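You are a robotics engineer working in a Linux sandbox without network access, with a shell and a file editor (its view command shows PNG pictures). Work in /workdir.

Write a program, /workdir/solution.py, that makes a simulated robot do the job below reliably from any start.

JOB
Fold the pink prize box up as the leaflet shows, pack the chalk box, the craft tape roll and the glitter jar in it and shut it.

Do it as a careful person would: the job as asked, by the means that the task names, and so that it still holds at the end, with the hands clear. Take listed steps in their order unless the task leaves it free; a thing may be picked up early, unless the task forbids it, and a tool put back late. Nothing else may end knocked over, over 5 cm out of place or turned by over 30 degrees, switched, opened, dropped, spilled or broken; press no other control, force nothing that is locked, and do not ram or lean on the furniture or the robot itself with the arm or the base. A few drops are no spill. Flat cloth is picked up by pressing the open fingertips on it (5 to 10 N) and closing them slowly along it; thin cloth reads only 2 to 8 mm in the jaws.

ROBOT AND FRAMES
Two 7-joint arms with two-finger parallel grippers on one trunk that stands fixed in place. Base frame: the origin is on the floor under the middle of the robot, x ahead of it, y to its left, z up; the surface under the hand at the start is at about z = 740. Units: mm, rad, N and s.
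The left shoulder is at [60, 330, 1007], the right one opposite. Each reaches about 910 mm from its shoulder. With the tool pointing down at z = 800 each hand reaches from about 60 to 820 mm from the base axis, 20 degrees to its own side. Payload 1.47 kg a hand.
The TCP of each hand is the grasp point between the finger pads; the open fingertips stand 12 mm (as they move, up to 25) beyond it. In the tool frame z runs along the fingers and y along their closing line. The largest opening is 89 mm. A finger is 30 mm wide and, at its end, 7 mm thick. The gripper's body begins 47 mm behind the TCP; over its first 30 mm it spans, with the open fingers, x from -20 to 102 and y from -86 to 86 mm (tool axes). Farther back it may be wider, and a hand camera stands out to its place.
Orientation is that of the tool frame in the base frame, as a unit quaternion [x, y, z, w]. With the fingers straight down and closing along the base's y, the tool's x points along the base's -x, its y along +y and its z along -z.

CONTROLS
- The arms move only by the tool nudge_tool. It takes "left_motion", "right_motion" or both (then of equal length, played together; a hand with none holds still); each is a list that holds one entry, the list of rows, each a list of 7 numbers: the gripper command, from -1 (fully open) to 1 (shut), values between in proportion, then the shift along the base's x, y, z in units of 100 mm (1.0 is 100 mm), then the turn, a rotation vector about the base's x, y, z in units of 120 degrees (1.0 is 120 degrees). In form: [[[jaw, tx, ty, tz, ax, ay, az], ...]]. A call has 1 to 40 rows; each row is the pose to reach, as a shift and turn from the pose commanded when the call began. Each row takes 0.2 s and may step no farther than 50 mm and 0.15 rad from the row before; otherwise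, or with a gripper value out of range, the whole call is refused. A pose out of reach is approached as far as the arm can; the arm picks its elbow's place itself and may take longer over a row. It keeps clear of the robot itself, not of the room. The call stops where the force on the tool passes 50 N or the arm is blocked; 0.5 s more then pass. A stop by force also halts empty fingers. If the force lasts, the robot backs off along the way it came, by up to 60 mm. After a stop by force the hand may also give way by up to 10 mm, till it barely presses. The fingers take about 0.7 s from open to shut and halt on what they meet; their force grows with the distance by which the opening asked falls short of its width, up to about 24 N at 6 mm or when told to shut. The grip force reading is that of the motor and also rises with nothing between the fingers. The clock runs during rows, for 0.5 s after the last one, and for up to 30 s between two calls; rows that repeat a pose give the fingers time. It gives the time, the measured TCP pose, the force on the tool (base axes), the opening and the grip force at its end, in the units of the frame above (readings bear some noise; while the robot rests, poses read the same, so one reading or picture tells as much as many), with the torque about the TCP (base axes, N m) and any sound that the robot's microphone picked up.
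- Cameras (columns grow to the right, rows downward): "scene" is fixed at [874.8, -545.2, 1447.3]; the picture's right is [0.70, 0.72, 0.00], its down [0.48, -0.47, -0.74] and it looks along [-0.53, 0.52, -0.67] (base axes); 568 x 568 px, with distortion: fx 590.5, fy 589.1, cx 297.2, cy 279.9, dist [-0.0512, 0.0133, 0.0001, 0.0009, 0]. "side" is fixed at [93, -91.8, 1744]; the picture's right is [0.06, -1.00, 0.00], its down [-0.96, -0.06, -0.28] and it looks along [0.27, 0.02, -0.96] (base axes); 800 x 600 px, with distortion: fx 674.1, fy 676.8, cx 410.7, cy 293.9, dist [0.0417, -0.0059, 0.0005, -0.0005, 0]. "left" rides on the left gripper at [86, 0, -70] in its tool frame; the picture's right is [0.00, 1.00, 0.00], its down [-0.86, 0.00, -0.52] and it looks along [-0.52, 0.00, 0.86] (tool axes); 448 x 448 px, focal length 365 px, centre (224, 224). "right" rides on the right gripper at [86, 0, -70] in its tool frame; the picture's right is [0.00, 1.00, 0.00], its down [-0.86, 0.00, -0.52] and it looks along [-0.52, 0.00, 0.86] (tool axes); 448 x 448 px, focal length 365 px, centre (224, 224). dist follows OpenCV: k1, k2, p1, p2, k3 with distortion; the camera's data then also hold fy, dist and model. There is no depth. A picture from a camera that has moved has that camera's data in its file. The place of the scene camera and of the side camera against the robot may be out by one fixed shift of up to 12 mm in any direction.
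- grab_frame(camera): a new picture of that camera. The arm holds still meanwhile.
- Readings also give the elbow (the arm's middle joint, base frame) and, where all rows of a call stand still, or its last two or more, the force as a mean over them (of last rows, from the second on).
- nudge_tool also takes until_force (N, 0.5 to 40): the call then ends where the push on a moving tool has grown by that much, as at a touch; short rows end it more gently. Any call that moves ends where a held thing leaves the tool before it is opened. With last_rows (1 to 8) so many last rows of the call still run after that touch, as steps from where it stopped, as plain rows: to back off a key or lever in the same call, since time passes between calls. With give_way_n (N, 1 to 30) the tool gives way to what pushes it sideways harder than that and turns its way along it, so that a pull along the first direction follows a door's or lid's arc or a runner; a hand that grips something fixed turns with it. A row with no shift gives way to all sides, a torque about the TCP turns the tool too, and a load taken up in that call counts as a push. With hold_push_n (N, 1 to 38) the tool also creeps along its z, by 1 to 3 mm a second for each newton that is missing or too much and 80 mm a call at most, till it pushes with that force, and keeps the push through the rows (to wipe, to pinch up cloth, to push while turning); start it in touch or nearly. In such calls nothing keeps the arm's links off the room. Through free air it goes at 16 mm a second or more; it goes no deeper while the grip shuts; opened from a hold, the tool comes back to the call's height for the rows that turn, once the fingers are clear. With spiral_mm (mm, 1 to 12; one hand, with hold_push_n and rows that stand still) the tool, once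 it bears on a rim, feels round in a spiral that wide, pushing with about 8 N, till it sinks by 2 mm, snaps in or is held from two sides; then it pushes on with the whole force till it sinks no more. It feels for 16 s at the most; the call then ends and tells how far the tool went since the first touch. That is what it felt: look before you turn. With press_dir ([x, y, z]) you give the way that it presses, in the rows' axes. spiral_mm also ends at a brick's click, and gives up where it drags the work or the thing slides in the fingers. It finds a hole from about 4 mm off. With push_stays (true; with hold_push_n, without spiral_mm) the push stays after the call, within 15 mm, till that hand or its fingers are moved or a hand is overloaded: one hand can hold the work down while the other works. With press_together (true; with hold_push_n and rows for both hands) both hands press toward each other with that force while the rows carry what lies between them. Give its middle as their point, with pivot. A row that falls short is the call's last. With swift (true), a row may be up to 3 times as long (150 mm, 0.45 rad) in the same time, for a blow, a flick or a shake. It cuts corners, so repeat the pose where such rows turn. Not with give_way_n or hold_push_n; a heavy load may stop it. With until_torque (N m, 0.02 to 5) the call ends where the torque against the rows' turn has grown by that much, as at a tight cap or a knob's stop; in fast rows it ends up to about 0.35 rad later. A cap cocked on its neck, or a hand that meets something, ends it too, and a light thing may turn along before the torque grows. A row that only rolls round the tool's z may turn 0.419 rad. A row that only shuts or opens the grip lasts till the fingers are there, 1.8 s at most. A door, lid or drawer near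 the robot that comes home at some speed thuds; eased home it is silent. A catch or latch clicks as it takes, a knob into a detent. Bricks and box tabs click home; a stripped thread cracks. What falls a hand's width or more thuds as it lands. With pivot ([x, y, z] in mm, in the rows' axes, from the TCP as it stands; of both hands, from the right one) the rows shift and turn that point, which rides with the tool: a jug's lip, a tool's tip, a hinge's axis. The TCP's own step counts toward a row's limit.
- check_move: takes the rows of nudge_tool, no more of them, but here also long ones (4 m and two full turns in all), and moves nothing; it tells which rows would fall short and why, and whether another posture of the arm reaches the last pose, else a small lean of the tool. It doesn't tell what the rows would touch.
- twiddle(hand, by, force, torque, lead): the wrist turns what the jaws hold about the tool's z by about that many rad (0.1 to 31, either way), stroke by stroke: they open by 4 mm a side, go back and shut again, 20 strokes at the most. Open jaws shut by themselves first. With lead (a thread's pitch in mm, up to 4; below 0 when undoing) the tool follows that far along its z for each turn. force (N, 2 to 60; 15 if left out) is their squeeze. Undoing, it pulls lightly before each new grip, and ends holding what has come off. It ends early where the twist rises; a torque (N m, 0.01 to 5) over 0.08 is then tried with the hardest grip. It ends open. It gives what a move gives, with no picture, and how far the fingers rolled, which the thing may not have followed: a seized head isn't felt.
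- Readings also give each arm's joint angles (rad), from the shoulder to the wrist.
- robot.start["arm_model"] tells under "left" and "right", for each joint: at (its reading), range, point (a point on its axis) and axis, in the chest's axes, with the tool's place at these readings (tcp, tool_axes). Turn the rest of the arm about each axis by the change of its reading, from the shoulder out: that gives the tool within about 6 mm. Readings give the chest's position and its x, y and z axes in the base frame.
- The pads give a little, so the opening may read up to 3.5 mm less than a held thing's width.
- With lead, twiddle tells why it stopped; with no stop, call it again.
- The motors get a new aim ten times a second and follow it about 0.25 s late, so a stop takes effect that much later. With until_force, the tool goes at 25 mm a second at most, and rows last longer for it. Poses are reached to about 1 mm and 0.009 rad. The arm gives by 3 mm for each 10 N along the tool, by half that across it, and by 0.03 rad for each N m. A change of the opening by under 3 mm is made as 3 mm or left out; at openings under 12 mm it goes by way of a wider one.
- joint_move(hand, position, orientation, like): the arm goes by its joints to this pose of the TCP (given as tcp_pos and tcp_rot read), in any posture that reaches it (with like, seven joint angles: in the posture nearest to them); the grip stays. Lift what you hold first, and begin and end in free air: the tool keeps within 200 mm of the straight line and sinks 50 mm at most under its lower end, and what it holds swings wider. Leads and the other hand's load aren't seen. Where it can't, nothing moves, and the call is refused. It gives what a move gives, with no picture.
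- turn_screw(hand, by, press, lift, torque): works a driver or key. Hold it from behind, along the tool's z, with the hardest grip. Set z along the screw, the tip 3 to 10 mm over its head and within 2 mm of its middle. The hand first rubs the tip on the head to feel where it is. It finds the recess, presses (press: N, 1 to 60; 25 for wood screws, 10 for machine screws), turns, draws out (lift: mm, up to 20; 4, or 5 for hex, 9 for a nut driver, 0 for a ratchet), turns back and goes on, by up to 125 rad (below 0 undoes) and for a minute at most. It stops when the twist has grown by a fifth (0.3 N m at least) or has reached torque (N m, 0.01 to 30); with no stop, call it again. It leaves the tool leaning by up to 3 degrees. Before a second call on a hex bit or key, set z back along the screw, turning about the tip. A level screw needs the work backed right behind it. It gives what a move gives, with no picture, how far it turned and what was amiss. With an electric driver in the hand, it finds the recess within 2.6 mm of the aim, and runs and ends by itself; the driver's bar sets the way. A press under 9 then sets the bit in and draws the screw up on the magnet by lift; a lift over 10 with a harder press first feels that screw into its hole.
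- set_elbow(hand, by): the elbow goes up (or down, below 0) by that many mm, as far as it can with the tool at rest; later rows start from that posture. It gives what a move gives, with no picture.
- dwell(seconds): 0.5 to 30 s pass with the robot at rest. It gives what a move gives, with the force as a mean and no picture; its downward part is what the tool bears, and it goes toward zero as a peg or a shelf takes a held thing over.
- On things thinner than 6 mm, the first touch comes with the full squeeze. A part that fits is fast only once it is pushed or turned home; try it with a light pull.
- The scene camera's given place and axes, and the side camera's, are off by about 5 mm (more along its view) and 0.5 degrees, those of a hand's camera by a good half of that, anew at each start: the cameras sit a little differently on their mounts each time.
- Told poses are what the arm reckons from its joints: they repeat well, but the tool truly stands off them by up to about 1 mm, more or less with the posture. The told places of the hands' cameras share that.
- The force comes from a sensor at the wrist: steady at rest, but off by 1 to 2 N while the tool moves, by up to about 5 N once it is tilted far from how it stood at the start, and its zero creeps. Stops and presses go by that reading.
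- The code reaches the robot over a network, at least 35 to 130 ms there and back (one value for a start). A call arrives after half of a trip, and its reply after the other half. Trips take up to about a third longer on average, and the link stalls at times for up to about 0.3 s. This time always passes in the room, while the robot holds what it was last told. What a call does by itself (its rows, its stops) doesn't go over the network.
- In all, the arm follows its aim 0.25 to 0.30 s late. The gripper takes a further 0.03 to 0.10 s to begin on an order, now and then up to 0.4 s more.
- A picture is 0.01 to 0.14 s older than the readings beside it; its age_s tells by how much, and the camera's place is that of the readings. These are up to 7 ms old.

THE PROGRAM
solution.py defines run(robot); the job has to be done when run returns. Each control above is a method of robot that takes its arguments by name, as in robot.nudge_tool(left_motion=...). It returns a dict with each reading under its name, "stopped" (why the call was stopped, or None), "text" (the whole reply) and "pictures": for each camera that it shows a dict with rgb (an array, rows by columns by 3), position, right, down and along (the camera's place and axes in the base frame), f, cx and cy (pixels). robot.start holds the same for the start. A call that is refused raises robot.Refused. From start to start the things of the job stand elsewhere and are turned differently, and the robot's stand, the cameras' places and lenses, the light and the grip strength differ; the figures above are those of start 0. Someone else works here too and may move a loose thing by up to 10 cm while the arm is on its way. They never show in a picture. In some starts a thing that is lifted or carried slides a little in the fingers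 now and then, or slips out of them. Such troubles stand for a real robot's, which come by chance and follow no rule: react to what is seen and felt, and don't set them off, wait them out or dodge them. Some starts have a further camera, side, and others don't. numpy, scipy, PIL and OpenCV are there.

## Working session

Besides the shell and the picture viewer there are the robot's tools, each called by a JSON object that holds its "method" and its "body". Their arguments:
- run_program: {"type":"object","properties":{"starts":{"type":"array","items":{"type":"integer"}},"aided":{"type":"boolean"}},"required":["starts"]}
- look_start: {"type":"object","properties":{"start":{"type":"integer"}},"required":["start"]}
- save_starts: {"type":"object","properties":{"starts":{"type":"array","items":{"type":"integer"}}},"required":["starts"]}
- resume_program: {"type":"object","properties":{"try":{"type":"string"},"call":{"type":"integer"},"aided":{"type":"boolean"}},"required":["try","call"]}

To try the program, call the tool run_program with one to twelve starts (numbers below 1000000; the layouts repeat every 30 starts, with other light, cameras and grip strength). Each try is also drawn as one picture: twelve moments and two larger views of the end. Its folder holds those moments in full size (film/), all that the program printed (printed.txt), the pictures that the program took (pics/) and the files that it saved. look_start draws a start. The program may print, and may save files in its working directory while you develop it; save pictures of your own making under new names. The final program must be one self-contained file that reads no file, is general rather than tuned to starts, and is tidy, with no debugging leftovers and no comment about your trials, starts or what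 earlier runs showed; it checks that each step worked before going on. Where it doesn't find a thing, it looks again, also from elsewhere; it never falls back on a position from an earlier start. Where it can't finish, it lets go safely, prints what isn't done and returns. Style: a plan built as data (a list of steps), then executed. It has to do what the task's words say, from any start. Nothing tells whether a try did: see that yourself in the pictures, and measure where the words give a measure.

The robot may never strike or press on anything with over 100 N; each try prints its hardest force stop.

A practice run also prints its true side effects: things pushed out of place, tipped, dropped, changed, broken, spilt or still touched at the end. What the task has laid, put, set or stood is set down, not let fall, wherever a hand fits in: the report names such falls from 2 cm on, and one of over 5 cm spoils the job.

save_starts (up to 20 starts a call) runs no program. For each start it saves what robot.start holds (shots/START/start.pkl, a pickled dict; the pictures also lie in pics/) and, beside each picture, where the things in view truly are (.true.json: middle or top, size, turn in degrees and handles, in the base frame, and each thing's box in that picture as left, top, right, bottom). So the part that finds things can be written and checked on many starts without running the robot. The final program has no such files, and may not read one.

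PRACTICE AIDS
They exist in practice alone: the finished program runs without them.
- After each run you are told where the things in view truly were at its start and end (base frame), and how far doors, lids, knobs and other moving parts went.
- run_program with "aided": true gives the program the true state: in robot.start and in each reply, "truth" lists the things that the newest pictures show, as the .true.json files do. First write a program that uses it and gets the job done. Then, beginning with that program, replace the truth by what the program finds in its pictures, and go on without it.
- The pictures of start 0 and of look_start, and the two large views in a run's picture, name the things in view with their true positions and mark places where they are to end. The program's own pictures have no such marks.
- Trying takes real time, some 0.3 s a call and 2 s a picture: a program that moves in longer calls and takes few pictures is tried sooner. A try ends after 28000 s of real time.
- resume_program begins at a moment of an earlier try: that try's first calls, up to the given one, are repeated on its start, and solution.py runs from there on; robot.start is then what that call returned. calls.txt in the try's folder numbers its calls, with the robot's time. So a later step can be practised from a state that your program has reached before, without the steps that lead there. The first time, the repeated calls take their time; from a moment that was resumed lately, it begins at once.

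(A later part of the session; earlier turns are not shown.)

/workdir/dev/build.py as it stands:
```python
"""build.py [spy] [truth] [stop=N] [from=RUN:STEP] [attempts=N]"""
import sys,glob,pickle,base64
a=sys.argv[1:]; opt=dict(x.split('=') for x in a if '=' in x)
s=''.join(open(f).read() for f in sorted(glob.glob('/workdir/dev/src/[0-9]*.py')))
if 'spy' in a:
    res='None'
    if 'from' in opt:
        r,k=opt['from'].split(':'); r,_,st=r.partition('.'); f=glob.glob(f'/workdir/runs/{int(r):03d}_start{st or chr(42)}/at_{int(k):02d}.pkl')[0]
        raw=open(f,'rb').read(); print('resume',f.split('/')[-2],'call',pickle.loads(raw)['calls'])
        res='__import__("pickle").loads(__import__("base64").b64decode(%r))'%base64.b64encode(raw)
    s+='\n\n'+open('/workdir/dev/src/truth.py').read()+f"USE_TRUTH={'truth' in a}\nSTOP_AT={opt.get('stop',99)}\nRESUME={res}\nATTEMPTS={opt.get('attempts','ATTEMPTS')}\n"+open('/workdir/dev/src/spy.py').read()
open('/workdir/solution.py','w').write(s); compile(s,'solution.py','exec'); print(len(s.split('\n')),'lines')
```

{"method": "resume_program", "body": {"try": "049_start38", "call": 324, "aided": true}}

```text
start 38: the program ran to its end; ended at 857 s after 94 calls; force stops 0; side effects: none; picture: runs/051_start38/film.png
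truly, at the start (base frame, mm): pink prize box middle [403.0, -157.0, 749.0], turned -180.0 degrees; chalk box middle [478.0, 74.0, 758.0], turned 98.0 degrees; pink prize box inside top [403.0, -159.0, 751.0], turned -180.0 degrees; craft tape roll middle [247.0, 32.0, 758.0], turned -98.0 degrees; glitter jar middle [552.0, 128.0, 760.0], turned -54.0 degrees; pink prize box left lid wing middle [504.0, -346.0, 749.0], turned to 0.0 degrees (shut 90.0, open 0.0); pink prize box left back ear middle [514.0, -252.0, 749.0], turned to 0.0 degrees (shut 90.0, open 0.0); pink prize box lid middle [404.0, -343.0, 749.0], turned to 0.0 degrees (shut 90.0, open 0.0); pink prize box back wall middle [403.0, -253.0, 749.0], turned to -0.0 degrees (shut 90.0, open 0.0); pink prize box left side middle [514.0, -157.0, 749.0], turned to 0.0 degrees (shut 90.0, open 0.0); pink prize box lid flap middle [404.0, -429.0, 749.0], turned to 0.0 degrees (shut 90.0, open 0.0); project board middle [403.0, -169.0, 744.0], turned -90.0 degrees; pink prize box right lid wing middle [304.0, -347.0, 749.0], turned to 0.0 degrees (shut 90.0, open 0.0); pink prize box right back ear middle [293.0, -253.0, 749.0], turned to 0.0 degrees (shut 90.0, open 0.0); pink prize box inner wall middle [402.0, -7.0, 749.0], turned to 0.0 degrees (shut 90.0, open 0.0); pink prize box wall top middle [402.0, -34.0, 749.0], turned to -0.0 degrees (shut 90.0, open 0.0)
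truly, at the end (base frame, mm): pink prize box middle [442.0, -88.0, 749.0], turned -179.0 degrees; chalk box middle [445.0, -91.0, 761.0], turned -89.0 degrees; pink prize box inside top [443.0, -90.0, 751.0], turned -179.0 degrees; craft tape roll middle [396.0, -90.0, 761.0], turned -99.0 degrees; pink prize box wall top middle [441.0, -20.0, 798.0], turned to 86.3 degrees (shut 90.0, open 0.0); pink prize box front wall middle [441.0, -17.0, 774.0], turned to 89.4 degrees (shut 90.0, open 0.0); pink prize box inner wall middle [441.0, -24.0, 774.0], turned to 92.8 degrees (shut 90.0, open 0.0); pink prize box lid flap middle [441.0, -27.0, 773.0], turned to 88.0 degrees (shut 90.0, open 0.0); pink prize box lid middle [443.0, -94.0, 795.0], turned to 92.1 degrees (shut 90.0, open 0.0); pink prize box left lid wing middle [524.0, -90.0, 777.0], turned to 90.5 degrees (shut 90.0, open 0.0); pink prize box left side middle [529.0, -87.0, 774.0], turned to 89.4 degrees (shut 90.0, open 0.0); pink prize box left back ear middle [503.0, -156.0, 774.0], turned to 89.6 degrees (shut 90.0, open 0.0); pink prize box back wall middle [444.0, -160.0, 774.0], turned to 89.8 degrees (shut 90.0, open 0.0); pink prize box right lid wing middle [361.0, -93.0, 777.0], turned to 92.1 degrees (shut 90.0, open 0.0); pink prize box right side middle [356.0, -90.0, 774.0], turned to 89.5 degrees (shut 90.0, open 0.0); pink prize box right back ear middle [384.0, -158.0, 774.0], turned to 89.6 degrees (shut 90.0, open 0.0)
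truly, parts that move: pink prize box left lid wing turns from 90 (shut) to 0 (open) degrees: 0 at the start, 0 to 90.5 on the way, 90.5 at the end; pink prize box left back ear turns from 90 (shut) to 0 (open) degrees: 0 at the start, 0 to 90.1 on the way, 89.6 at the end; pink prize box lid turns from 90 (shut) to 0 (open) degrees: 0 at the start, 0 to 92.1 on the way, 92.1 at the end; pink prize box back wall turns from 90 (shut) to 0 (open) degrees: -0 at the start, -0 to 90.5 on the way, 89.8 at the end; pink prize box left side turns from 90 (shut) to 0 (open) degrees: 0 at the start, 0 to 89.4 on the way, 89.4 at the end; pink prize box lid flap turns from 90 (shut) to 0 (open) degrees: 0 at the start, 0 to 104.1 on the way, 88 at the end; pink prize box right lid wing turns from 90 (shut) to 0 (open) degrees: 0 at the start, 0 to 92.2 on the way, 92.1 at the end; pink prize box right back ear turns from 90 (shut) to 0 (open) degrees: 0 at the start, 0 to 90.1 on the way, 89.6 at the end
The box is packed and shut.
```

```bash
cd /workdir && sed -n 1,45p runs/051_start38/log.txt | cut -c1-190
```

```text
== 15 pack the chalk box try 0 call 325 t=667
#326 pack:1379 park:730 r(56.4,-356.2,220.1) F(0,0,-1) w50 | B=41 bF=87 bN=87 SF=89 SN=90 wF=91 wN=92 F=89 flap=60 T=86 I=93 fF=90 fN=90 ~=442,-89,1.0 ch=444,1,779,t90 cr=250,30,758,t0 gl=55
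#327 _spy_look:1590 look:675 l(0.3,-1.1,210.4) F(0,0,0) w89 | 
   look#328 err(1.8,0.4,-0.2) a0.92 T=93/86 I=87/93
#329 seek:1348 look_at_i:1332 l(35.1,197.3,120.1) F(0,0,-0) w89 | 
#331 seek:1348 look_at_i:1332 l(43.6,124.9,119.5) F(1,0,-1) w89 | 
#333 seek:1348 look_at_i:1332 l(-20.1,118.4,119.4) F(0,0,0) w89 | 
#335 pack:1383 lay_flat:1365 l(1.8,63.2,55.1) F(0,-0,-0) w0 g20 | 
#336 pack:1383 lay_flat:1366 l(1.5,103.2,54.4) F(0,0,-0) w0 g20 | ch=443,42,758,t180
#337 lay_flat:1367 rise:586 l(1.5,103.0,115.0) F(1,-0,-0) w0 g19 | 
#338 seek:1348 look_at_i:1332 l(-34.7,87.5,120.0) F(0,0,-0) w89 | 
#340 seek:1348 look_at_i:1332 l(2.5,93.6,119.5) F(0,0,-0) w89 | 
#342 pack:1393 l(2.4,131.2,36.0) F(0,0,0) w52 | 
#343 pack:1394 touch:593 l(2.6,130.5,2.9) F(-0,0,-0) w52 | 
#344 pack:1397 set_width:589 l(2.5,130.5,1.2) F(0,0,0) w36 g19 | ch=445,42,758,t180
#345 pack:1412 l(2.5,130.4,34.3) F(0,0,-0) w36 g19 | ch=445,42,791,t180
#346 pack:1412 l(0.2,125.4,34.8) F(0,0,-0) w36 g18 | ch=443,37,791,t180
#347 pack:1412 l(-0.2,125.4,66.2) F(0,0,-0) w36 g19 | ch=443,37,823,t180
#348 pack:1412 l(0.5,24.6,66.0) F(-0,-0,-0) w36 g19 | ch=445,-64,823,t180
#349 pack:1412 l(0.0,-2.8,34.4) F(0,0,-1) w36 g19 | ch=445,-91,791,t180
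#350 let_go:715 touch:593 l(0.4,-2.6,4.2) F(0,0,0) w36 g19 | ch=445,-91,761,t180
#351 let_go:716 set_width:589 l(0.4,-2.6,5.5) F(0,0,-0) w48 | 
#352 let_go:720 rise:586 l(-0.0,-2.0,90.4) F(0,0,-0) w48 | 
#353 pack:1418 look_at_i:1332 l(-0.6,34.6,120.5) F(0,0,-0) w89 | 
   -> miss -7.7
== 16 pack the craft tape roll try 0 call 354 t=725
#355 pack:1379 park:730 r(56.9,-356.1,220.0) F(1,0,-1) w50 | 
#356 _spy_look:1590 look:675 l(0.5,-0.3,209.9) F(0,-0,-0) w89 | 
   look#357 err(1.6,0.3,-0.1) a0.95 T=93/86 I=87/93
#358 seek:1348 look_at_i:1332 l(-225.9,121.2,120.0) F(0,0,-0) w89 | 
#360 pack:1393 l(-190.7,121.4,34.8) F(0,0,-0) w58 | 
#361 pack:1394 touch:593 l(-190.2,120.7,3.3) F(0,0,-0) w58 | 
#362 pack:1397 set_width:589 l(-190.3,120.8,0.6) F(0,-0,0) w40 g8 | 
#363 pack:1412 l(-189.8,120.8,34.3) F(0,0,-0) w40 g8 | cr=251,29,792,t0
#364 pack:1412 l(-47.2,124.8,34.0) F(0,0,-0) w40 g9 | cr=393,36,792,t0
#365 pack:1412 l(-46.9,125.4,66.1) F(0,0,-0) w40 g9 | cr=394,37,824,t0
#366 pack:1412 l(-47.0,24.4,66.2) F(0,0,-0) w40 g8 | cr=395,-65,824,t0
#367 pack:1412 l(-46.8,-1.8,34.1) F(0,0,-0) w40 g9 | cr=396,-91,792,t0
#368 let_go:715 touch:593 l(-46.5,-2.0,3.5) F(0,0,-0) w40 g9 | cr=396,-91,761,t0
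#369 let_go:716 set_width:589 l(-46.5,-2.0,5.2) F(0,0,-0) w53 | 
#370 let_go:720 rise:586 l(-47.4,-1.5,90.6) F(0,0,0) w53 | 
#371 pack:1418 look_at_i:1332 l(-83.3,-2.3,120.1) F(0,-0,-1) w89 | 
   -> miss -7.8
== 17 pack the glitter jar try 0 call 372 t=754
#373 pack:1379 park:730 r(56.5,-356.5,218.6) F(1,0,-1) w50 | 
```

View /workdir/runs/051_start38/film.png

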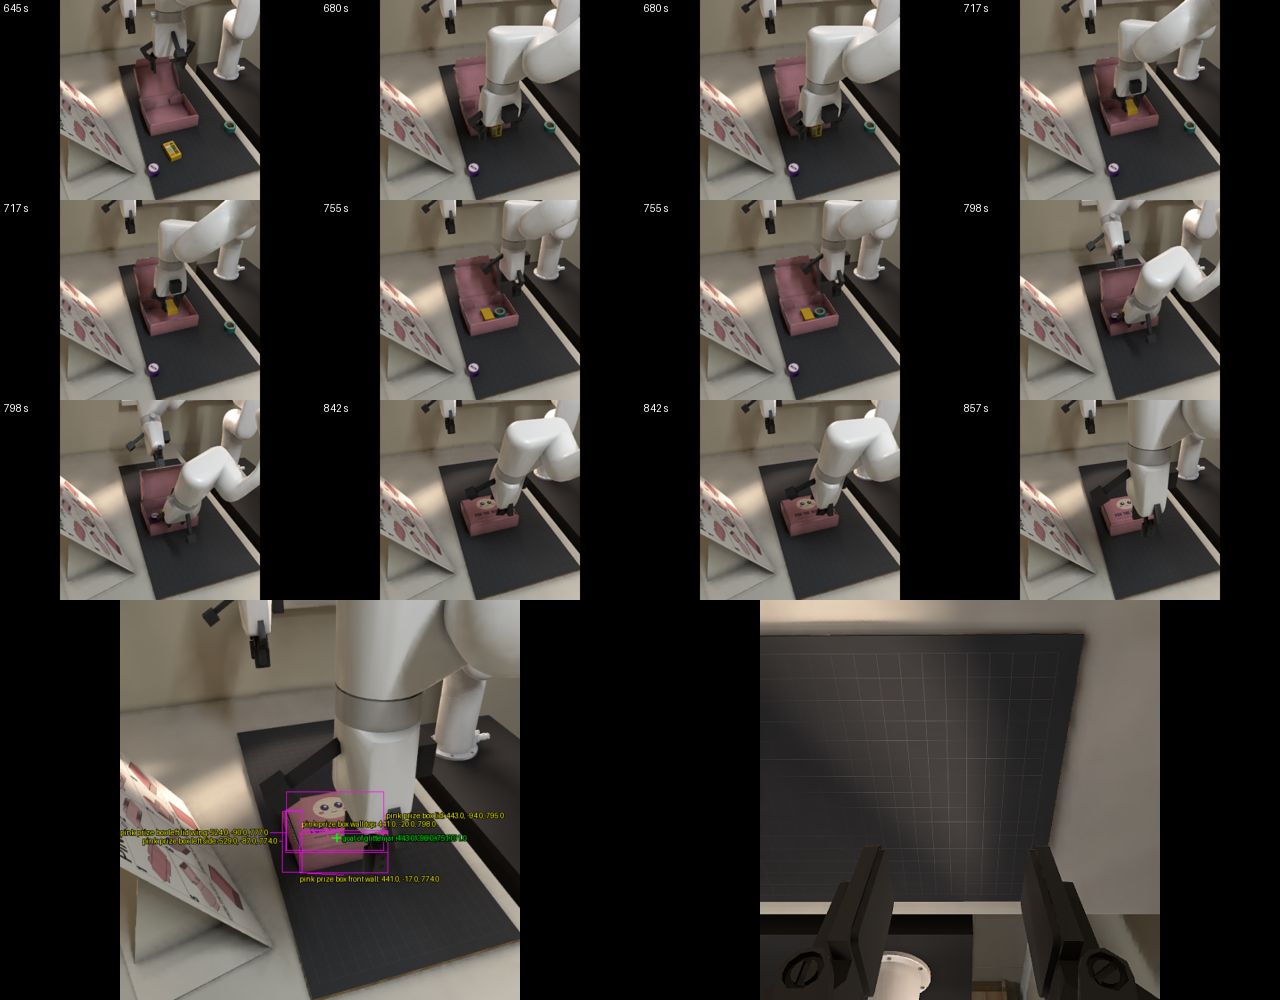

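```bash
cd /workdir && python3 dev/build.py && cp solution.py dev/final_052.py && grep -n "#" solution.py | grep -v "^[0-9]*:# ---" | cut -c1-160; grep -n "open(\|pickle\|truth\|import " solution.py
```

```text
1477 lines
48:# The blank: convex panels as they lie flat, each hinged to its parent.
175:# Seeing the blank: the model's edges between pink and anything else are fitted to the pictures.
390:# Seeing the items: the outline of each patch of the item's colour is fitted with the item's shape.
392:# tint measures the item's colour: a patch reaches as far as it is faint and must be strong somewhere.
393:# berth is the item's place in the box, with the azimuth of the camera that sets it down.
454:# Moving the arms. A pose is [x, y, z of the TCP, azimuth of the hand's camera, lean toward x,
455:# lean toward y, opening]; the lean is that of the hand's upper end.
628:# What the program knows about the work, and the moves that all steps share.
753:# The steps. Each gives by how much it missed its aim; nothing or less means that it worked.
799:# A panel that lies on the board. The three stances are the right hand's opening and its outward lean: to prise
800:# the panel up, to get under it and to sweep it over. survey(job, flat, guess) holds the card down and looks.
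1193:# The flap is left short of square: its spring against the front wall is what keeps the lid shut.
1399:        firm = min(item.size) - 3  # It may have fallen on its side.
1422:# The plan. A step is tried again while it misses; after its last attempt a miss up to grace will do.
7:from collections import namedtuple
8:from contextlib import suppress
10:import cv2
11:import numpy as np
12:from scipy.spatial.transform import Rotation
```

{"method": "run_program", "body": {"starts": [123,126,128,133,134,137,140,142,145,147,149,150], "aided": false}}

```text
start 123: the program ran to its end; ended at 811 s after 393 calls; force stops 0; side effects: none; picture: runs/052_start123/film.png
truly, at the start (base frame, mm): pink prize box middle [410.0, -143.0, 749.0], turned -180.0 degrees; chalk box middle [258.0, 32.0, 758.0], turned 54.0 degrees; pink prize box inside top [410.0, -145.0, 751.0], turned -180.0 degrees; craft tape roll middle [433.0, 175.0, 758.0], turned -52.0 degrees; glitter jar middle [525.0, 134.0, 760.0], turned 33.0 degrees; pink prize box left back ear middle [521.0, -238.0, 749.0], turned to 0.0 degrees (shut 90.0, open 0.0); pink prize box left lid wing middle [510.0, -332.0, 749.0], turned to 0.0 degrees (shut 90.0, open 0.0); pink prize box left side middle [521.0, -143.0, 749.0], turned to 0.0 degrees (shut 90.0, open 0.0); prize box leaflet middle [761.0, -62.0, 873.0], turned -96.0 degrees; pink prize box back wall middle [410.0, -239.0, 749.0], turned to -0.0 degrees (shut 90.0, open 0.0); pink prize box left front ear middle [521.0, -46.0, 749.0], turned to -0.0 degrees (shut 90.0, open 0.0); pink prize box inner wall middle [410.0, 7.0, 749.0], turned to 0.0 degrees (shut 90.0, open 0.0); pink prize box lid middle [410.0,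 -329.0, 749.0], turned to 0.0 degrees (shut 90.0, open 0.0); project board middle [410.0, -155.0, 744.0], turned -90.0 degrees; pink prize box wall top middle [410.0, -20.0, 749.0], turned to -0.0 degrees (shut 90.0, open 0.0); pink prize box lid flap middle [410.0, -415.0, 749.0], turned to 0.0 degrees (shut 90.0, open 0.0)
truly, at the end (base frame, mm): pink prize box middle [445.0, -92.0, 749.0], turned -178.0 degrees; chalk box middle [446.0, -94.0, 761.0], turned 93.0 degrees; pink prize box inside top [445.0, -94.0, 751.0], turned -178.0 degrees; craft tape roll middle [400.0, -95.0, 761.0], turned -52.0 degrees; glitter jar middle [496.0, -91.0, 763.0], turned 48.0 degrees; pink prize box wall top middle [442.0, -23.0, 798.0], turned to 85.4 degrees (shut 90.0, open 0.0); pink prize box left front ear middle [500.0, -22.0, 774.0], turned to 89.6 degrees (shut 90.0, open 0.0); pink prize box front wall middle [442.0, -20.0, 774.0], turned to 89.4 degrees (shut 90.0, open 0.0); pink prize box inner wall middle [443.0, -27.0, 774.0], turned to 93.8 degrees (shut 90.0, open 0.0); pink prize box lid flap middle [443.0, -31.0, 771.0], turned to 87.0 degrees (shut 90.0, open 0.0); pink prize box right front ear middle [385.0, -26.0, 774.0], turned to 89.6 degrees (shut 90.0, open 0.0); pink prize box lid middle [445.0, -97.0, 794.0], turned to 93.1 degrees (shut 90.0, open 0.0); pink prize box left side middle [532.0, -89.0, 774.0], turned to 89.5 degrees (shut 90.0, open 0.0); pink prize box left lid wing middle [526.0, -92.0, 776.0], turned to 93.0 degrees (shut 90.0, open 0.0); pink prize box left back ear middle [507.0, -158.0, 774.0], turned to 89.6 degrees (shut 90.0, open 0.0); pink prize box back wall middle [448.0, -164.0, 774.0], turned to 89.7 degrees (shut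 90.0, open 0.0)
truly, parts that move: pink prize box left back ear turns from 90 (shut) to 0 (open) degrees: 0 at the start, -31.4 to 147.1 on the way, 89.6 at the end; pink prize box left lid wing turns from 90 (shut) to 0 (open) degrees: 0 at the start, 0 to 155.8 on the way, 93 at the end; pink prize box left side turns from 90 (shut) to 0 (open) degrees: 0 at the start, 0 to 147.5 on the way, 89.5 at the end; pink prize box back wall turns from 90 (shut) to 0 (open) degrees: -0 at the start, -0.4 to 90.5 on the way, 89.7 at the end; pink prize box left front ear turns from 90 (shut) to 0 (open) degrees: -0 at the start, -31.5 to 153.6 on the way, 89.6 at the end; pink prize box inner wall turns from 90 (shut) to 0 (open) degrees: 0 at the start, 0 to 109.1 on the way, 93.8 at the end; pink prize box lid turns from 90 (shut) to 0 (open) degrees: 0 at the start, -3.4 to 93.1 on the way, 93.1 at the end; pink prize box wall top turns from 90 (shut) to 0 (open) degrees: -0 at the start, -0 to 97.4 on the way, 85.4 at the end
The box is packed and shut.

start 126: the program ran to its end; ended at 818 s after 391 calls; force stops 0; side effects: none; picture: runs/052_start126/film.png
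truly, at the start (base frame, mm): pink prize box middle [410.0, -93.0, 749.0], turned -180.0 degrees; chalk box middle [462.0, 210.0, 758.0], turned 153.0 degrees; pink prize box inside top [410.0, -95.0, 751.0], turned -180.0 degrees; craft tape roll middle [275.0, 74.0, 758.0], turned -143.0 degrees; glitter jar middle [571.0, 183.0, 760.0], turned -80.0 degrees; pink prize box left back ear middle [521.0, -188.0, 749.0], turned to 0.0 degrees (shut 90.0, open 0.0); pink prize box left lid wing middle [510.0, -282.0, 749.0], turned to 0.0 degrees (shut 90.0, open 0.0); pink prize box left side middle [521.0, -93.0, 749.0], turned to 0.0 degrees (shut 90.0, open 0.0); prize box leaflet middle [740.0, -40.0, 873.0], turned -91.0 degrees; pink prize box back wall middle [410.0, -189.0, 749.0], turned to -0.0 degrees (shut 90.0, open 0.0); pink prize box lid middle [410.0, -279.0, 749.0], turned to 0.0 degrees (shut 90.0, open 0.0); pink prize box lid flap middle [410.0, -365.0, 749.0], turned to 0.0 degrees (shut 90.0, open 0.0); project board middle [410.0, -105.0, 744.0], turned -90.0 degrees; pink prize box left front ear middle [521.0, 4.0, 749.0], turned to -0.0 degrees (shut 90.0, open 0.0); pink prize box right lid wing middle [310.0, -282.0, 749.0], turned to 0.0 degrees (shut 90.0, open 0.0); pink prize box right back ear middle [300.0, -188.0, 749.0], turned to 0.0 degrees (shut 90.0, open 0.0)
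truly, at the end (base frame, mm): pink prize box middle [446.0, -89.0, 749.0], turned -180.0 degrees; chalk box middle [446.0, -92.0, 761.0], turned 90.0 degrees; pink prize box inside top [446.0, -91.0, 751.0], turned -180.0 degrees; craft tape roll middle [400.0, -91.0, 761.0], turned -143.0 degrees; glitter jar middle [496.0, -91.0, 763.0], turned -21.0 degrees; pink prize box wall top middle [446.0, -21.0, 798.0], turned to 86.1 degrees (shut 90.0, open 0.0); pink prize box left front ear middle [504.0, -21.0, 774.0], turned to 89.6 degrees (shut 90.0, open 0.0); pink prize box front wall middle [446.0, -17.0, 774.0], turned to 89.4 degrees (shut 90.0, open 0.0); pink prize box inner wall middle [446.0, -25.0, 774.0], turned to 93.1 degrees (shut 90.0, open 0.0); pink prize box lid flap middle [446.0, -28.0, 778.0], turned to 88.5 degrees (shut 90.0, open 0.0); pink prize box right front ear middle [389.0, -21.0, 774.0], turned to 89.6 degrees (shut 90.0, open 0.0); pink prize box lid middle [446.0, -95.0, 797.0], turned to 91.4 degrees (shut 90.0, open 0.0); pink prize box left lid wing middle [528.0, -92.0, 779.0], turned to 91.2 degrees (shut 90.0, open 0.0); pink prize box left side middle [533.0, -89.0, 774.0], turned to 89.2 degrees (shut 90.0, open 0.0); pink prize box left back ear middle [506.0, -158.0, 774.0], turned to 89.5 degrees (shut 90.0, open 0.0); pink prize box back wall middle [446.0, -161.0, 774.0], turned to 88.8 degrees (shut 90.0, open 0.0)
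truly, parts that move: pink prize box left back ear turns from 90 (shut) to 0 (open) degrees: 0 at the start, -27.9 to 148.8 on the way, 89.5 at the end; pink prize box left lid wing turns from 90 (shut) to 0 (open) degrees: 0 at the start, 0 to 153.1 on the way, 91.2 at the end; pink prize box left side turns from 90 (shut) to 0 (open) degrees: 0 at the start, 0 to 146.6 on the way, 89.2 at the end; pink prize box back wall turns from 90 (shut) to 0 (open) degrees: -0 at the start, -0.6 to 90.5 on the way, 88.8 at the end; pink prize box lid turns from 90 (shut) to 0 (open) degrees: 0 at the start, -3.1 to 91.4 on the way, 91.4 at the end; pink prize box lid flap turns from 90 (shut) to 0 (open) degrees: 0 at the start, 0 to 104.7 on the way, 88.5 at the end; pink prize box left front ear turns from 90 (shut) to 0 (open) degrees: -0 at the start, -27.9 to 149.1 on the way, 89.6 at the end; pink prize box right lid wing turns from 90 (shut) to 0 (open) degrees: 0 at the start, 0 to 152.5 on the way, 91 at the end
The box is packed and shut.

start 128: the program ran to its end; ended at 789 s after 389 calls; force stops 0; side effects: none; picture: runs/052_start128/film.png
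truly, at the start (base frame, mm): pink prize box middle [403.0, -157.0, 749.0], turned -180.0 degrees; chalk box middle [478.0, 74.0, 758.0], turned 98.0 degrees; pink prize box inside top [403.0, -159.0, 751.0], turned -180.0 degrees; craft tape roll middle [247.0, 32.0, 758.0], turned -98.0 degrees; glitter jar middle [552.0, 128.0, 760.0], turned -54.0 degrees; pink prize box back wall middle [403.0, -253.0, 749.0], turned to -0.0 degrees (shut 90.0, open 0.0); project board middle [403.0, -169.0, 744.0], turned -90.0 degrees; pink prize box lid middle [404.0, -343.0, 749.0], turned to 0.0 degrees (shut 90.0, open 0.0); pink prize box right back ear middle [293.0, -253.0, 749.0], turned to 0.0 degrees (shut 90.0, open 0.0); pink prize box left back ear middle [514.0, -252.0, 749.0], turned to 0.0 degrees (shut 90.0, open 0.0); pink prize box right side middle [292.0, -158.0, 749.0], turned to 0.0 degrees (shut 90.0, open 0.0); pink prize box right lid wing middle [304.0, -347.0, 749.0], turned to 0.0 degrees (shut 90.0, open 0.0); pink prize box left side middle [514.0, -157.0, 749.0], turned to 0.0 degrees (shut 90.0, open 0.0); pink prize box left lid wing middle [504.0, -346.0, 749.0], turned to 0.0 degrees (shut 90.0, open 0.0); pink prize box front wall middle [403.0, -61.0, 749.0], turned to -0.0 degrees (shut 90.0, open 0.0); pink prize box lid flap middle [404.0, -429.0, 749.0], turned to 0.0 degrees (shut 90.0, open 0.0)
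truly, at the end (base frame, mm): pink prize box middle [438.0, -90.0, 749.0], turned -178.0 degrees; chalk box middle [439.0, -92.0, 761.0], turned 92.0 degrees; pink prize box inside top [438.0, -91.0, 751.0], turned -178.0 degrees; craft tape roll middle [393.0, -94.0, 761.0], turned -99.0 degrees; glitter jar middle [487.0, -90.0, 763.0], turned 6.0 degrees; pink prize box wall top middle [436.0, -21.0, 798.0], turned to 89.0 degrees (shut 90.0, open 0.0); pink prize box left front ear middle [493.0, -19.0, 774.0], turned to 89.6 degrees (shut 90.0, open 0.0); pink prize box front wall middle [436.0, -18.0, 774.0], turned to 89.4 degrees (shut 90.0, open 0.0); pink prize box inner wall middle [436.0, -25.0, 774.0], turned to 90.1 degrees (shut 90.0, open 0.0); pink prize box lid flap middle [436.0, -30.0, 771.0], turned to 84.4 degrees (shut 90.0, open 0.0); pink prize box right front ear middle [379.0, -23.0, 774.0], turned to 89.6 degrees (shut 90.0, open 0.0); pink prize box lid middle [438.0, -97.0, 794.0], turned to 95.2 degrees (shut 90.0, open 0.0); pink prize box left side middle [525.0, -87.0, 774.0], turned to 89.7 degrees (shut 90.0, open 0.0); pink prize box left lid wing middle [519.0, -92.0, 776.0], turned to 93.4 degrees (shut 90.0, open 0.0); pink prize box left back ear middle [500.0, -156.0, 774.0], turned to 89.4 degrees (shut 90.0, open 0.0); pink prize box back wall middle [441.0, -162.0, 774.0], turned to 87.6 degrees (shut 90.0, open 0.0)
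truly, parts that move: pink prize box back wall turns from 90 (shut) to 0 (open) degrees: -0 at the start, -1.3 to 90.5 on the way, 87.6 at the end; pink prize box lid turns from 90 (shut) to 0 (open) degrees: 0 at the start, -3.5 to 95.2 on the way, 95.2 at the end; pink prize box right back ear turns from 90 (shut) to 0 (open) degrees: 0 at the start, -26 to 148.9 on the way, 89.4 at the end; pink prize box left back ear turns from 90 (shut) to 0 (open) degrees: 0 at the start, -42.9 to 149.6 on the way, 89.4 at the end; pink prize box right side turns from 90 (shut) to 0 (open) degrees: 0 at the start, 0 to 145.4 on the way, 89.8 at the end; pink prize box right lid wing turns from 90 (shut) to 0 (open) degrees: 0 at the start, 0 to 154.7 on the way, 92.1 at the end; pink prize box left side turns from 90 (shut) to 0 (open) degrees: 0 at the start, 0 to 150.3 on the way, 89.7 at the end; pink prize box left lid wing turns from 90 (shut) to 0 (open) degrees: 0 at the start, 0 to 157.4 on the way, 93.4 at the end
The box is packed and shut.

start 133: the program ran to its end; ended at 804 s after 391 calls; force stops 0; side effects: none; picture: runs/052_start133/film.png
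truly, at the start (base frame, mm): pink prize box middle [452.0, -142.0, 749.0], turned 179.0 degrees; chalk box middle [355.0, 156.0, 758.0], turned 149.0 degrees; pink prize box inside top [452.0, -144.0, 751.0], turned 179.0 degrees; craft tape roll middle [614.0, 106.0, 758.0], turned -6.0 degrees; glitter jar middle [488.0, 120.0, 760.0], turned -91.0 degrees; pink prize box back wall middle [450.0, -238.0, 749.0], turned to -0.0 degrees (shut 90.0, open 0.0); pink prize box right back ear middle [339.0, -235.0, 749.0], turned to 0.0 degrees (shut 90.0, open 0.0); project board middle [452.0, -154.0, 744.0], turned -91.0 degrees; pink prize box right side middle [341.0, -140.0, 749.0], turned to 0.0 degrees (shut 90.0, open 0.0); pink prize box lid middle [448.0, -328.0, 749.0], turned to 0.0 degrees (shut 90.0, open 0.0); pink prize box right lid wing middle [348.0, -329.0, 749.0], turned to 0.0 degrees (shut 90.0, open 0.0); pink prize box left back ear middle [560.0, -239.0, 749.0], turned to 0.0 degrees (shut 90.0, open 0.0); pink prize box inner wall middle [455.0, 8.0, 749.0], turned to 0.0 degrees (shut 90.0, open 0.0); pink prize box left side middle [562.0, -144.0, 749.0], turned to 0.0 degrees (shut 90.0, open 0.0); pink prize box front wall middle [454.0, -46.0, 749.0], turned to -0.0 degrees (shut 90.0, open 0.0); pink prize box left lid wing middle [548.0, -333.0, 749.0], turned to 0.0 degrees (shut 90.0, open 0.0)
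truly, at the end (base frame, mm): pink prize box middle [453.0, -92.0, 749.0], turned 180.0 degrees; chalk box middle [454.0, -93.0, 761.0], turned 90.0 degrees; pink prize box inside top [453.0, -93.0, 751.0], turned 180.0 degrees; craft tape roll middle [407.0, -94.0, 761.0], turned 69.0 degrees; glitter jar middle [502.0, -94.0, 763.0], turned -91.0 degrees; pink prize box wall top middle [454.0, -23.0, 798.0], turned to 87.6 degrees (shut 90.0, open 0.0); pink prize box front wall middle [454.0, -20.0, 774.0], turned to 89.4 degrees (shut 90.0, open 0.0); pink prize box left front ear middle [511.0, -24.0, 774.0], turned to 89.6 degrees (shut 90.0, open 0.0); pink prize box inner wall middle [454.0, -27.0, 774.0], turned to 91.5 degrees (shut 90.0, open 0.0); pink prize box lid flap middle [454.0, -31.0, 774.0], turned to 85.7 degrees (shut 90.0, open 0.0); pink prize box right front ear middle [397.0, -23.0, 774.0], turned to 89.6 degrees (shut 90.0, open 0.0); prize box leaflet middle [740.0, -270.0, 873.0], turned -89.0 degrees; pink prize box lid middle [453.0, -99.0, 796.0], turned to 94.0 degrees (shut 90.0, open 0.0); pink prize box left side middle [540.0, -92.0, 774.0], turned to 90.0 degrees (shut 90.0, open 0.0); pink prize box left lid wing middle [535.0, -97.0, 778.0], turned to 92.3 degrees (shut 90.0, open 0.0); pink prize box left back ear middle [512.0, -161.0, 773.0], turned to 89.4 degrees (shut 90.0, open 0.0)
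truly, parts that move: pink prize box back wall turns from 90 (shut) to 0 (open) degrees: -0 at the start, -0.2 to 90.5 on the way, 87.4 at the end; pink prize box right back ear turns from 90 (shut) to 0 (open) degrees: 0 at the start, -40.2 to 149.2 on the way, 89.4 at the end; pink prize box right side turns from 90 (shut) to 0 (open) degrees: 0 at the start, 0 to 149.5 on the way, 90 at the end; pink prize box lid turns from 90 (shut) to 0 (open) degrees: 0 at the start, -3.1 to 94 on the way, 94 at the end; pink prize box right lid wing turns from 90 (shut) to 0 (open) degrees: 0 at the start, 0 to 154.1 on the way, 92.1 at the end; pink prize box left back ear turns from 90 (shut) to 0 (open) degrees: 0 at the start, -48 to 149.8 on the way, 89.4 at the end; pink prize box inner wall turns from 90 (shut) to 0 (open) degrees: 0 at the start, 0 to 108.5 on the way, 91.5 at the end; pink prize box left side turns from 90 (shut) to 0 (open) degrees: 0 at the start, 0 to 151.8 on the way, 90 at the end
The box is packed and shut.

start 134: the program ran to its end; ended at 773 s after 394 calls; force stops 0; side effects: none; picture: runs/052_start134/film.png
truly, at the start (base frame, mm): pink prize box middle [445.0, -125.0, 749.0], turned 180.0 degrees; chalk box middle [534.0, 168.0, 758.0], turned -177.0 degrees; pink prize box inside top [445.0, -127.0, 751.0], turned 180.0 degrees; craft tape roll middle [391.0, 149.0, 758.0], turned 178.0 degrees; glitter jar middle [573.0, 47.0, 760.0], turned -47.0 degrees; pink prize box left back ear middle [555.0, -220.0, 749.0], turned to 0.0 degrees (shut 90.0, open 0.0); prize box leaflet middle [769.0, -113.0, 873.0], turned -95.0 degrees; pink prize box left lid wing middle [545.0, -314.0, 749.0], turned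 to 0.0 degrees (shut 90.0, open 0.0); pink prize box left side middle [556.0, -125.0, 749.0], turned to 0.0 degrees (shut 90.0, open 0.0); pink prize box back wall middle [445.0, -221.0, 749.0], turned to -0.0 degrees (shut 90.0, open 0.0); pink prize box lid middle [444.0, -311.0, 749.0], turned to 0.0 degrees (shut 90.0, open 0.0); project board middle [445.0, -137.0, 744.0], turned -90.0 degrees; pink prize box left front ear middle [556.0, -28.0, 749.0], turned to -0.0 degrees (shut 90.0, open 0.0); pink prize box lid flap middle [444.0, -397.0, 749.0], turned to 0.0 degrees (shut 90.0, open 0.0); pink prize box front wall middle [445.0, -29.0, 749.0], turned to -0.0 degrees (shut 90.0, open 0.0); pink prize box right back ear middle [334.0, -220.0, 749.0], turned to 0.0 degrees (shut 90.0, open 0.0)
truly, at the end (base frame, mm): pink prize box middle [451.0, -92.0, 749.0], turned 180.0 degrees; chalk box middle [453.0, -96.0, 761.0], turned -90.0 degrees; pink prize box inside top [451.0, -94.0, 751.0], turned 180.0 degrees; craft tape roll middle [405.0, -94.0, 761.0], turned 178.0 degrees; glitter jar middle [501.0, -96.0, 763.0], turned 13.0 degrees; pink prize box wall top middle [451.0, -24.0, 798.0], turned to 86.7 degrees (shut 90.0, open 0.0); pink prize box left front ear middle [508.0, -24.0, 774.0], turned to 89.6 degrees (shut 90.0, open 0.0); pink prize box front wall middle [451.0, -21.0, 774.0], turned to 89.4 degrees (shut 90.0, open 0.0); pink prize box inner wall middle [451.0, -28.0, 774.0], turned to 92.5 degrees (shut 90.0, open 0.0); pink prize box lid flap middle [451.0, -32.0, 772.0], turned to 86.0 degrees (shut 90.0, open 0.0); pink prize box right front ear middle [394.0, -24.0, 774.0], turned to 89.6 degrees (shut 90.0, open 0.0);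 pink prize box lid middle [451.0, -99.0, 795.0], turned to 93.9 degrees (shut 90.0, open 0.0); pink prize box left side middle [537.0, -93.0, 774.0], turned to 89.5 degrees (shut 90.0, open 0.0); pink prize box left lid wing middle [532.0, -97.0, 776.0], turned to 91.5 degrees (shut 90.0, open 0.0); pink prize box left back ear middle [510.0, -161.0, 774.0], turned to 89.5 degrees (shut 90.0, open 0.0); pink prize box back wall middle [451.0, -165.0, 774.0], turned to 88.5 degrees (shut 90.0, open 0.0)
truly, parts that move: pink prize box left back ear turns from 90 (shut) to 0 (open) degrees: 0 at the start, -27.9 to 148.7 on the way, 89.5 at the end; pink prize box left lid wing turns from 90 (shut) to 0 (open) degrees: 0 at the start, 0 to 155.1 on the way, 91.5 at the end; pink prize box left side turns from 90 (shut) to 0 (open) degrees: 0 at the start, 0 to 146.6 on the way, 89.5 at the end; pink prize box back wall turns from 90 (shut) to 0 (open) degrees: -0 at the start, -0.3 to 90.5 on the way, 88.5 at the end; pink prize box lid turns from 90 (shut) to 0 (open) degrees: 0 at the start, -3.2 to 93.9 on the way, 93.9 at the end; pink prize box left front ear turns from 90 (shut) to 0 (open) degrees: -0 at the start, -27.9 to 149.7 on the way, 89.6 at the end; pink prize box lid flap turns from 90 (shut) to 0 (open) degrees: 0 at the start, 0 to 105.6 on the way, 86 at the end; pink prize box front wall turns from 90 (shut) to 0 (open) degrees: -0 at the start, -0.1 to 90.6 on the way, 89.4 at the end
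The box is packed and shut.

start 137: the program ran to its end; ended at 810 s after 405 calls; force stops 0; side effects: none; picture: runs/052_start137/film.png
truly, at the start (base frame, mm): pink prize box middle [399.0, -143.0, 749.0], turned -180.0 degrees; chalk box middle [341.0, 180.0, 758.0], turned 46.0 degrees; pink prize box inside top [399.0, -144.0, 751.0], turned -180.0 degrees; craft tape roll middle [264.0, 89.0, 758.0], turned 45.0 degrees; glitter jar middle [554.0, 116.0, 760.0], turned 1.0 degrees; pink prize box back wall middle [399.0, -238.0, 749.0], turned to -0.0 degrees (shut 90.0, open 0.0); project board middle [399.0, -154.0, 744.0], turned -90.0 degrees; pink prize box left back ear middle [510.0, -238.0, 749.0], turned to 0.0 degrees (shut 90.0, open 0.0); pink prize box left side middle [510.0, -143.0, 749.0], turned to 0.0 degrees (shut 90.0, open 0.0); pink prize box lid middle [399.0, -329.0, 749.0], turned to 0.0 degrees (shut 90.0, open 0.0); pink prize box right back ear middle [289.0, -238.0, 749.0], turned to 0.0 degrees (shut 90.0, open 0.0); pink prize box right side middle [289.0, -143.0, 749.0], turned to 0.0 degrees (shut 90.0, open 0.0); pink prize box left lid wing middle [499.0, -332.0, 749.0], turned to 0.0 degrees (shut 90.0, open 0.0); pink prize box front wall middle [399.0, -47.0, 749.0], turned to -0.0 degrees (shut 90.0, open 0.0); pink prize box right lid wing middle [299.0, -332.0, 749.0], turned to 0.0 degrees (shut 90.0, open 0.0); pink prize box left front ear middle [510.0, -45.0, 749.0], turned to -0.0 degrees (shut 90.0, open 0.0)
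truly, at the end (base frame, mm): pink prize box middle [435.0, -91.0, 749.0], turned -179.0 degrees; chalk box middle [435.0, -92.0, 761.0], turned 92.0 degrees; pink prize box inside top [435.0, -93.0, 751.0], turned -179.0 degrees; craft tape roll middle [389.0, -94.0, 761.0], turned 45.0 degrees; glitter jar middle [485.0, -93.0, 763.0], turned 61.0 degrees; pink prize box wall top middle [434.0, -22.0, 798.0], turned to 87.8 degrees (shut 90.0, open 0.0); pink prize box left front ear middle [491.0, -21.0, 774.0], turned to 89.6 degrees (shut 90.0, open 0.0); pink prize box front wall middle [434.0, -19.0, 774.0], turned to 89.4 degrees (shut 90.0, open 0.0); pink prize box lid flap middle [434.0, -31.0, 782.0], turned to 88.3 degrees (shut 90.0, open 0.0); pink prize box inner wall middle [434.0, -26.0, 774.0], turned to 91.4 degrees (shut 90.0, open 0.0); pink prize box right front ear middle [376.0, -24.0, 774.0], turned to 89.6 degrees (shut 90.0, open 0.0); pink prize box lid middle [435.0, -98.0, 800.0], turned to 91.0 degrees (shut 90.0, open 0.0); pink prize box left lid wing middle [518.0, -93.0, 782.0], turned to 88.4 degrees (shut 90.0, open 0.0); pink prize box left side middle [522.0, -89.0, 774.0], turned to 89.1 degrees (shut 90.0, open 0.0); prize box leaflet middle [705.0, -65.0, 873.0], turned -85.0 degrees; pink prize box left back ear middle [497.0, -158.0, 774.0], turned to 89.4 degrees (shut 90.0, open 0.0)
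truly, parts that move: pink prize box back wall turns from 90 (shut) to 0 (open) degrees: -0 at the start, -0.2 to 90.5 on the way, 87.2 at the end; pink prize box left back ear turns from 90 (shut) to 0 (open) degrees: 0 at the start, -31.7 to 149 on the way, 89.4 at the end; pink prize box left side turns from 90 (shut) to 0 (open) degrees: 0 at the start, 0 to 147.6 on the way, 89.1 at the end; pink prize box lid turns from 90 (shut) to 0 (open) degrees: 0 at the start, -2.7 to 91 on the way, 91 at the end; pink prize box right back ear turns from 90 (shut) to 0 (open) degrees: 0 at the start, -33.2 to 148.4 on the way, 89.4 at the end; pink prize box right side turns from 90 (shut) to 0 (open) degrees: 0 at the start, 0 to 147.8 on the way, 89.4 at the end; pink prize box left lid wing turns from 90 (shut) to 0 (open) degrees: 0 at the start, 0 to 150.9 on the way, 88.4 at the end; pink prize box front wall turns from 90 (shut) to 0 (open) degrees: -0 at the start, -0.1 to 90.6 on the way, 89.4 at the end
The box is packed and shut.

start 140: the program ran to its end; ended at 829 s after 402 calls; force stops 0; side effects: none; picture: runs/052_start140/film.png
truly, at the start (base frame, mm): pink prize box middle [398.0, -139.0, 749.0], turned 180.0 degrees; chalk box middle [339.0, 70.0, 758.0], turned 165.0 degrees; pink prize box inside top [398.0, -141.0, 751.0], turned 180.0 degrees; craft tape roll middle [482.0, 170.0, 758.0], turned -143.0 degrees; glitter jar middle [471.0, 63.0, 760.0], turned 98.0 degrees; pink prize box back wall middle [398.0, -235.0, 749.0], turned to -0.0 degrees (shut 90.0, open 0.0); project board middle [398.0, -151.0, 744.0], turned -90.0 degrees; pink prize box left back ear middle [509.0, -235.0, 749.0], turned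 to 0.0 degrees (shut 90.0, open 0.0); pink prize box left side middle [509.0, -139.0, 749.0], turned to 0.0 degrees (shut 90.0, open 0.0); pink prize box lid middle [398.0, -326.0, 749.0], turned to 0.0 degrees (shut 90.0, open 0.0); pink prize box inner wall middle [399.0, 11.0, 749.0], turned to 0.0 degrees (shut 90.0, open 0.0); pink prize box right back ear middle [288.0, -234.0, 749.0], turned to 0.0 degrees (shut 90.0, open 0.0); pink prize box right side middle [288.0, -139.0, 749.0], turned to 0.0 degrees (shut 90.0, open 0.0); pink prize box left lid wing middle [498.0, -329.0, 749.0], turned to 0.0 degrees (shut 90.0, open 0.0); pink prize box front wall middle [399.0, -43.0, 749.0], turned to -0.0 degrees (shut 90.0, open 0.0); pink prize box wall top middle [399.0, -16.0, 749.0], turned to -0.0 degrees (shut 90.0, open 0.0)
truly, at the end (base frame, mm): pink prize box middle [435.0, -91.0, 749.0], turned -179.0 degrees; chalk box middle [435.0, -94.0, 761.0], turned 91.0 degrees; pink prize box inside top [435.0, -93.0, 751.0], turned -179.0 degrees; craft tape roll middle [390.0, -93.0, 761.0], turned -134.0 degrees; glitter jar middle [484.0, -93.0, 763.0], turned 98.0 degrees; pink prize box wall top middle [434.0, -23.0, 798.0], turned to 87.0 degrees (shut 90.0, open 0.0); pink prize box left front ear middle [492.0, -22.0, 774.0], turned to 89.6 degrees (shut 90.0, open 0.0); pink prize box front wall middle [434.0, -19.0, 774.0], turned to 89.4 degrees (shut 90.0, open 0.0); pink prize box inner wall middle [434.0, -26.0, 774.0], turned to 92.1 degrees (shut 90.0, open 0.0); pink prize box lid flap middle [434.0, -30.0, 775.0], turned to 88.6 degrees (shut 90.0, open 0.0); pink prize box right front ear middle [377.0, -23.0, 774.0], turned to 89.6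 degrees (shut 90.0, open 0.0); pink prize box lid middle [435.0, -96.0, 796.0], turned to 91.5 degrees (shut 90.0, open 0.0); pink prize box left lid wing middle [516.0, -93.0, 778.0], turned to 92.2 degrees (shut 90.0, open 0.0); pink prize box left side middle [522.0, -90.0, 774.0], turned to 89.3 degrees (shut 90.0, open 0.0); pink prize box left back ear middle [496.0, -159.0, 774.0], turned to 89.5 degrees (shut 90.0, open 0.0); pink prize box back wall middle [436.0, -163.0, 774.0], turned to 89.6 degrees (shut 90.0, open 0.0)
truly, parts that move: pink prize box back wall turns from 90 (shut) to 0 (open) degrees: -0 at the start, -0.2 to 90.5 on the way, 89.6 at the end; pink prize box left back ear turns from 90 (shut) to 0 (open) degrees: 0 at the start, -27.9 to 150.5 on the way, 89.5 at the end; pink prize box left side turns from 90 (shut) to 0 (open) degrees: 0 at the start, 0 to 146.7 on the way, 89.3 at the end; pink prize box lid turns from 90 (shut) to 0 (open) degrees: 0 at the start, -3.1 to 91.5 on the way, 91.5 at the end; pink prize box inner wall turns from 90 (shut) to 0 (open) degrees: 0 at the start, 0 to 108.9 on the way, 92.1 at the end; pink prize box right back ear turns from 90 (shut) to 0 (open) degrees: 0 at the start, -27.2 to 149.3 on the way, 89.6 at the end; pink prize box right side turns from 90 (shut) to 0 (open) degrees: 0 at the start, 0 to 145.8 on the way, 89.6 at the end; pink prize box left lid wing turns from 90 (shut) to 0 (open) degrees: 0 at the start, 0 to 154.4 on the way, 92.2 at the end
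The box is packed and shut.

start 142: the program ran to its end; ended at 794 s after 390 calls; force stops 0; side effects: none; picture: runs/052_start142/film.png
truly, at the start (base frame, mm): pink prize box middle [460.0, -143.0, 749.0], turned -180.0 degrees; chalk box middle [305.0, 123.0, 758.0], turned 3.0 degrees; pink prize box inside top [460.0, -145.0, 751.0], turned -180.0 degrees; craft tape roll middle [426.0, 189.0, 758.0], turned 67.0 degrees; glitter jar middle [585.0, 59.0, 760.0], turned -169.0 degrees; pink prize box back wall middle [460.0, -239.0, 749.0], turned to -0.0 degrees (shut 90.0, open 0.0); project board middle [460.0, -155.0, 744.0], turned -90.0 degrees; pink prize box right side middle [349.0, -143.0, 749.0], turned to 0.0 degrees (shut 90.0, open 0.0); pink prize box right back ear middle [350.0, -238.0, 749.0], turned to 0.0 degrees (shut 90.0, open 0.0); pink prize box front wall middle [460.0, -47.0, 749.0], turned to -0.0 degrees (shut 90.0, open 0.0); pink prize box left side middle [571.0, -143.0, 749.0], turned to 0.0 degrees (shut 90.0, open 0.0); pink prize box lid middle [460.0, -329.0, 749.0], turned to 0.0 degrees (shut 90.0, open 0.0); pink prize box left back ear middle [571.0, -238.0, 749.0], turned to 0.0 degrees (shut 90.0, open 0.0); pink prize box right front ear middle [349.0, -46.0, 749.0], turned to -0.0 degrees (shut 90.0, open 0.0); pink prize box right lid wing middle [360.0, -332.0, 749.0], turned to 0.0 degrees (shut 90.0, open 0.0); pink prize box wall top middle [460.0, -20.0, 749.0], turned to -0.0 degrees (shut 90.0, open 0.0)
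truly, at the end (base frame, mm): pink prize box middle [452.0, -89.0, 749.0], turned -178.0 degrees; chalk box middle [451.0, -90.0, 761.0], turned 92.0 degrees; pink prize box inside top [452.0, -91.0, 751.0], turned -178.0 degrees; craft tape roll middle [407.0, -93.0, 761.0], turned 67.0 degrees; glitter jar middle [501.0, -89.0, 763.0], turned -94.0 degrees; pink prize box wall top middle [449.0, -21.0, 798.0], turned to 88.0 degrees (shut 90.0, open 0.0); pink prize box left front ear middle [507.0, -19.0, 774.0], turned to 89.6 degrees (shut 90.0, open 0.0); pink prize box front wall middle [449.0, -17.0, 774.0], turned to 89.4 degrees (shut 90.0, open 0.0); pink prize box inner wall middle [449.0, -24.0, 774.0], turned to 91.1 degrees (shut 90.0, open 0.0); pink prize box lid flap middle [450.0, -29.0, 773.0], turned to 85.2 degrees (shut 90.0, open 0.0); pink prize box right front ear middle [392.0, -23.0, 774.0], turned to 89.6 degrees (shut 90.0, open 0.0); pink prize box lid middle [452.0, -96.0, 795.0], turned to 94.5 degrees (shut 90.0, open 0.0); pink prize box left side middle [538.0, -86.0, 774.0], turned to 90.0 degrees (shut 90.0, open 0.0); pink prize box left lid wing middle [533.0, -91.0, 777.0], turned to 92.1 degrees (shut 90.0, open 0.0); pink prize box back wall middle [454.0, -162.0, 774.0], turned to 87.5 degrees (shut 90.0, open 0.0); pink prize box left back ear middle [513.0, -156.0, 773.0], turned to 89.4 degrees (shut 90.0, open 0.0)
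truly, parts that move: pink prize box back wall turns from 90 (shut) to 0 (open) degrees: -0 at the start, -0.6 to 90.5 on the way, 87.5 at the end; pink prize box right side turns from 90 (shut) to 0 (open) degrees: 0 at the start, 0 to 149.4 on the way, 89.7 at the end; pink prize box right back ear turns from 90 (shut) to 0 (open) degrees: 0 at the start, -40 to 149.1 on the way, 89.4 at the end; pink prize box front wall turns from 90 (shut) to 0 (open) degrees: -0 at the start, -0 to 90.6 on the way, 89.4 at the end; pink prize box left side turns from 90 (shut) to 0 (open) degrees: 0 at the start, 0 to 155.7 on the way, 90 at the end; pink prize box lid turns from 90 (shut) to 0 (open) degrees: 0 at the start, -3.2 to 94.5 on the way, 94.5 at the end; pink prize box left back ear turns from 90 (shut) to 0 (open) degrees: 0 at the start, -61.6 to 149.4 on the way, 89.4 at the end; pink prize box right front ear turns from 90 (shut) to 0 (open) degrees: -0 at the start, -40 to 151.2 on the way, 89.6 at the end
The box is packed and shut.

start 145: the program ran to its end; ended at 816 s after 390 calls; force stops 0; side effects: none; picture: runs/052_start145/film.png
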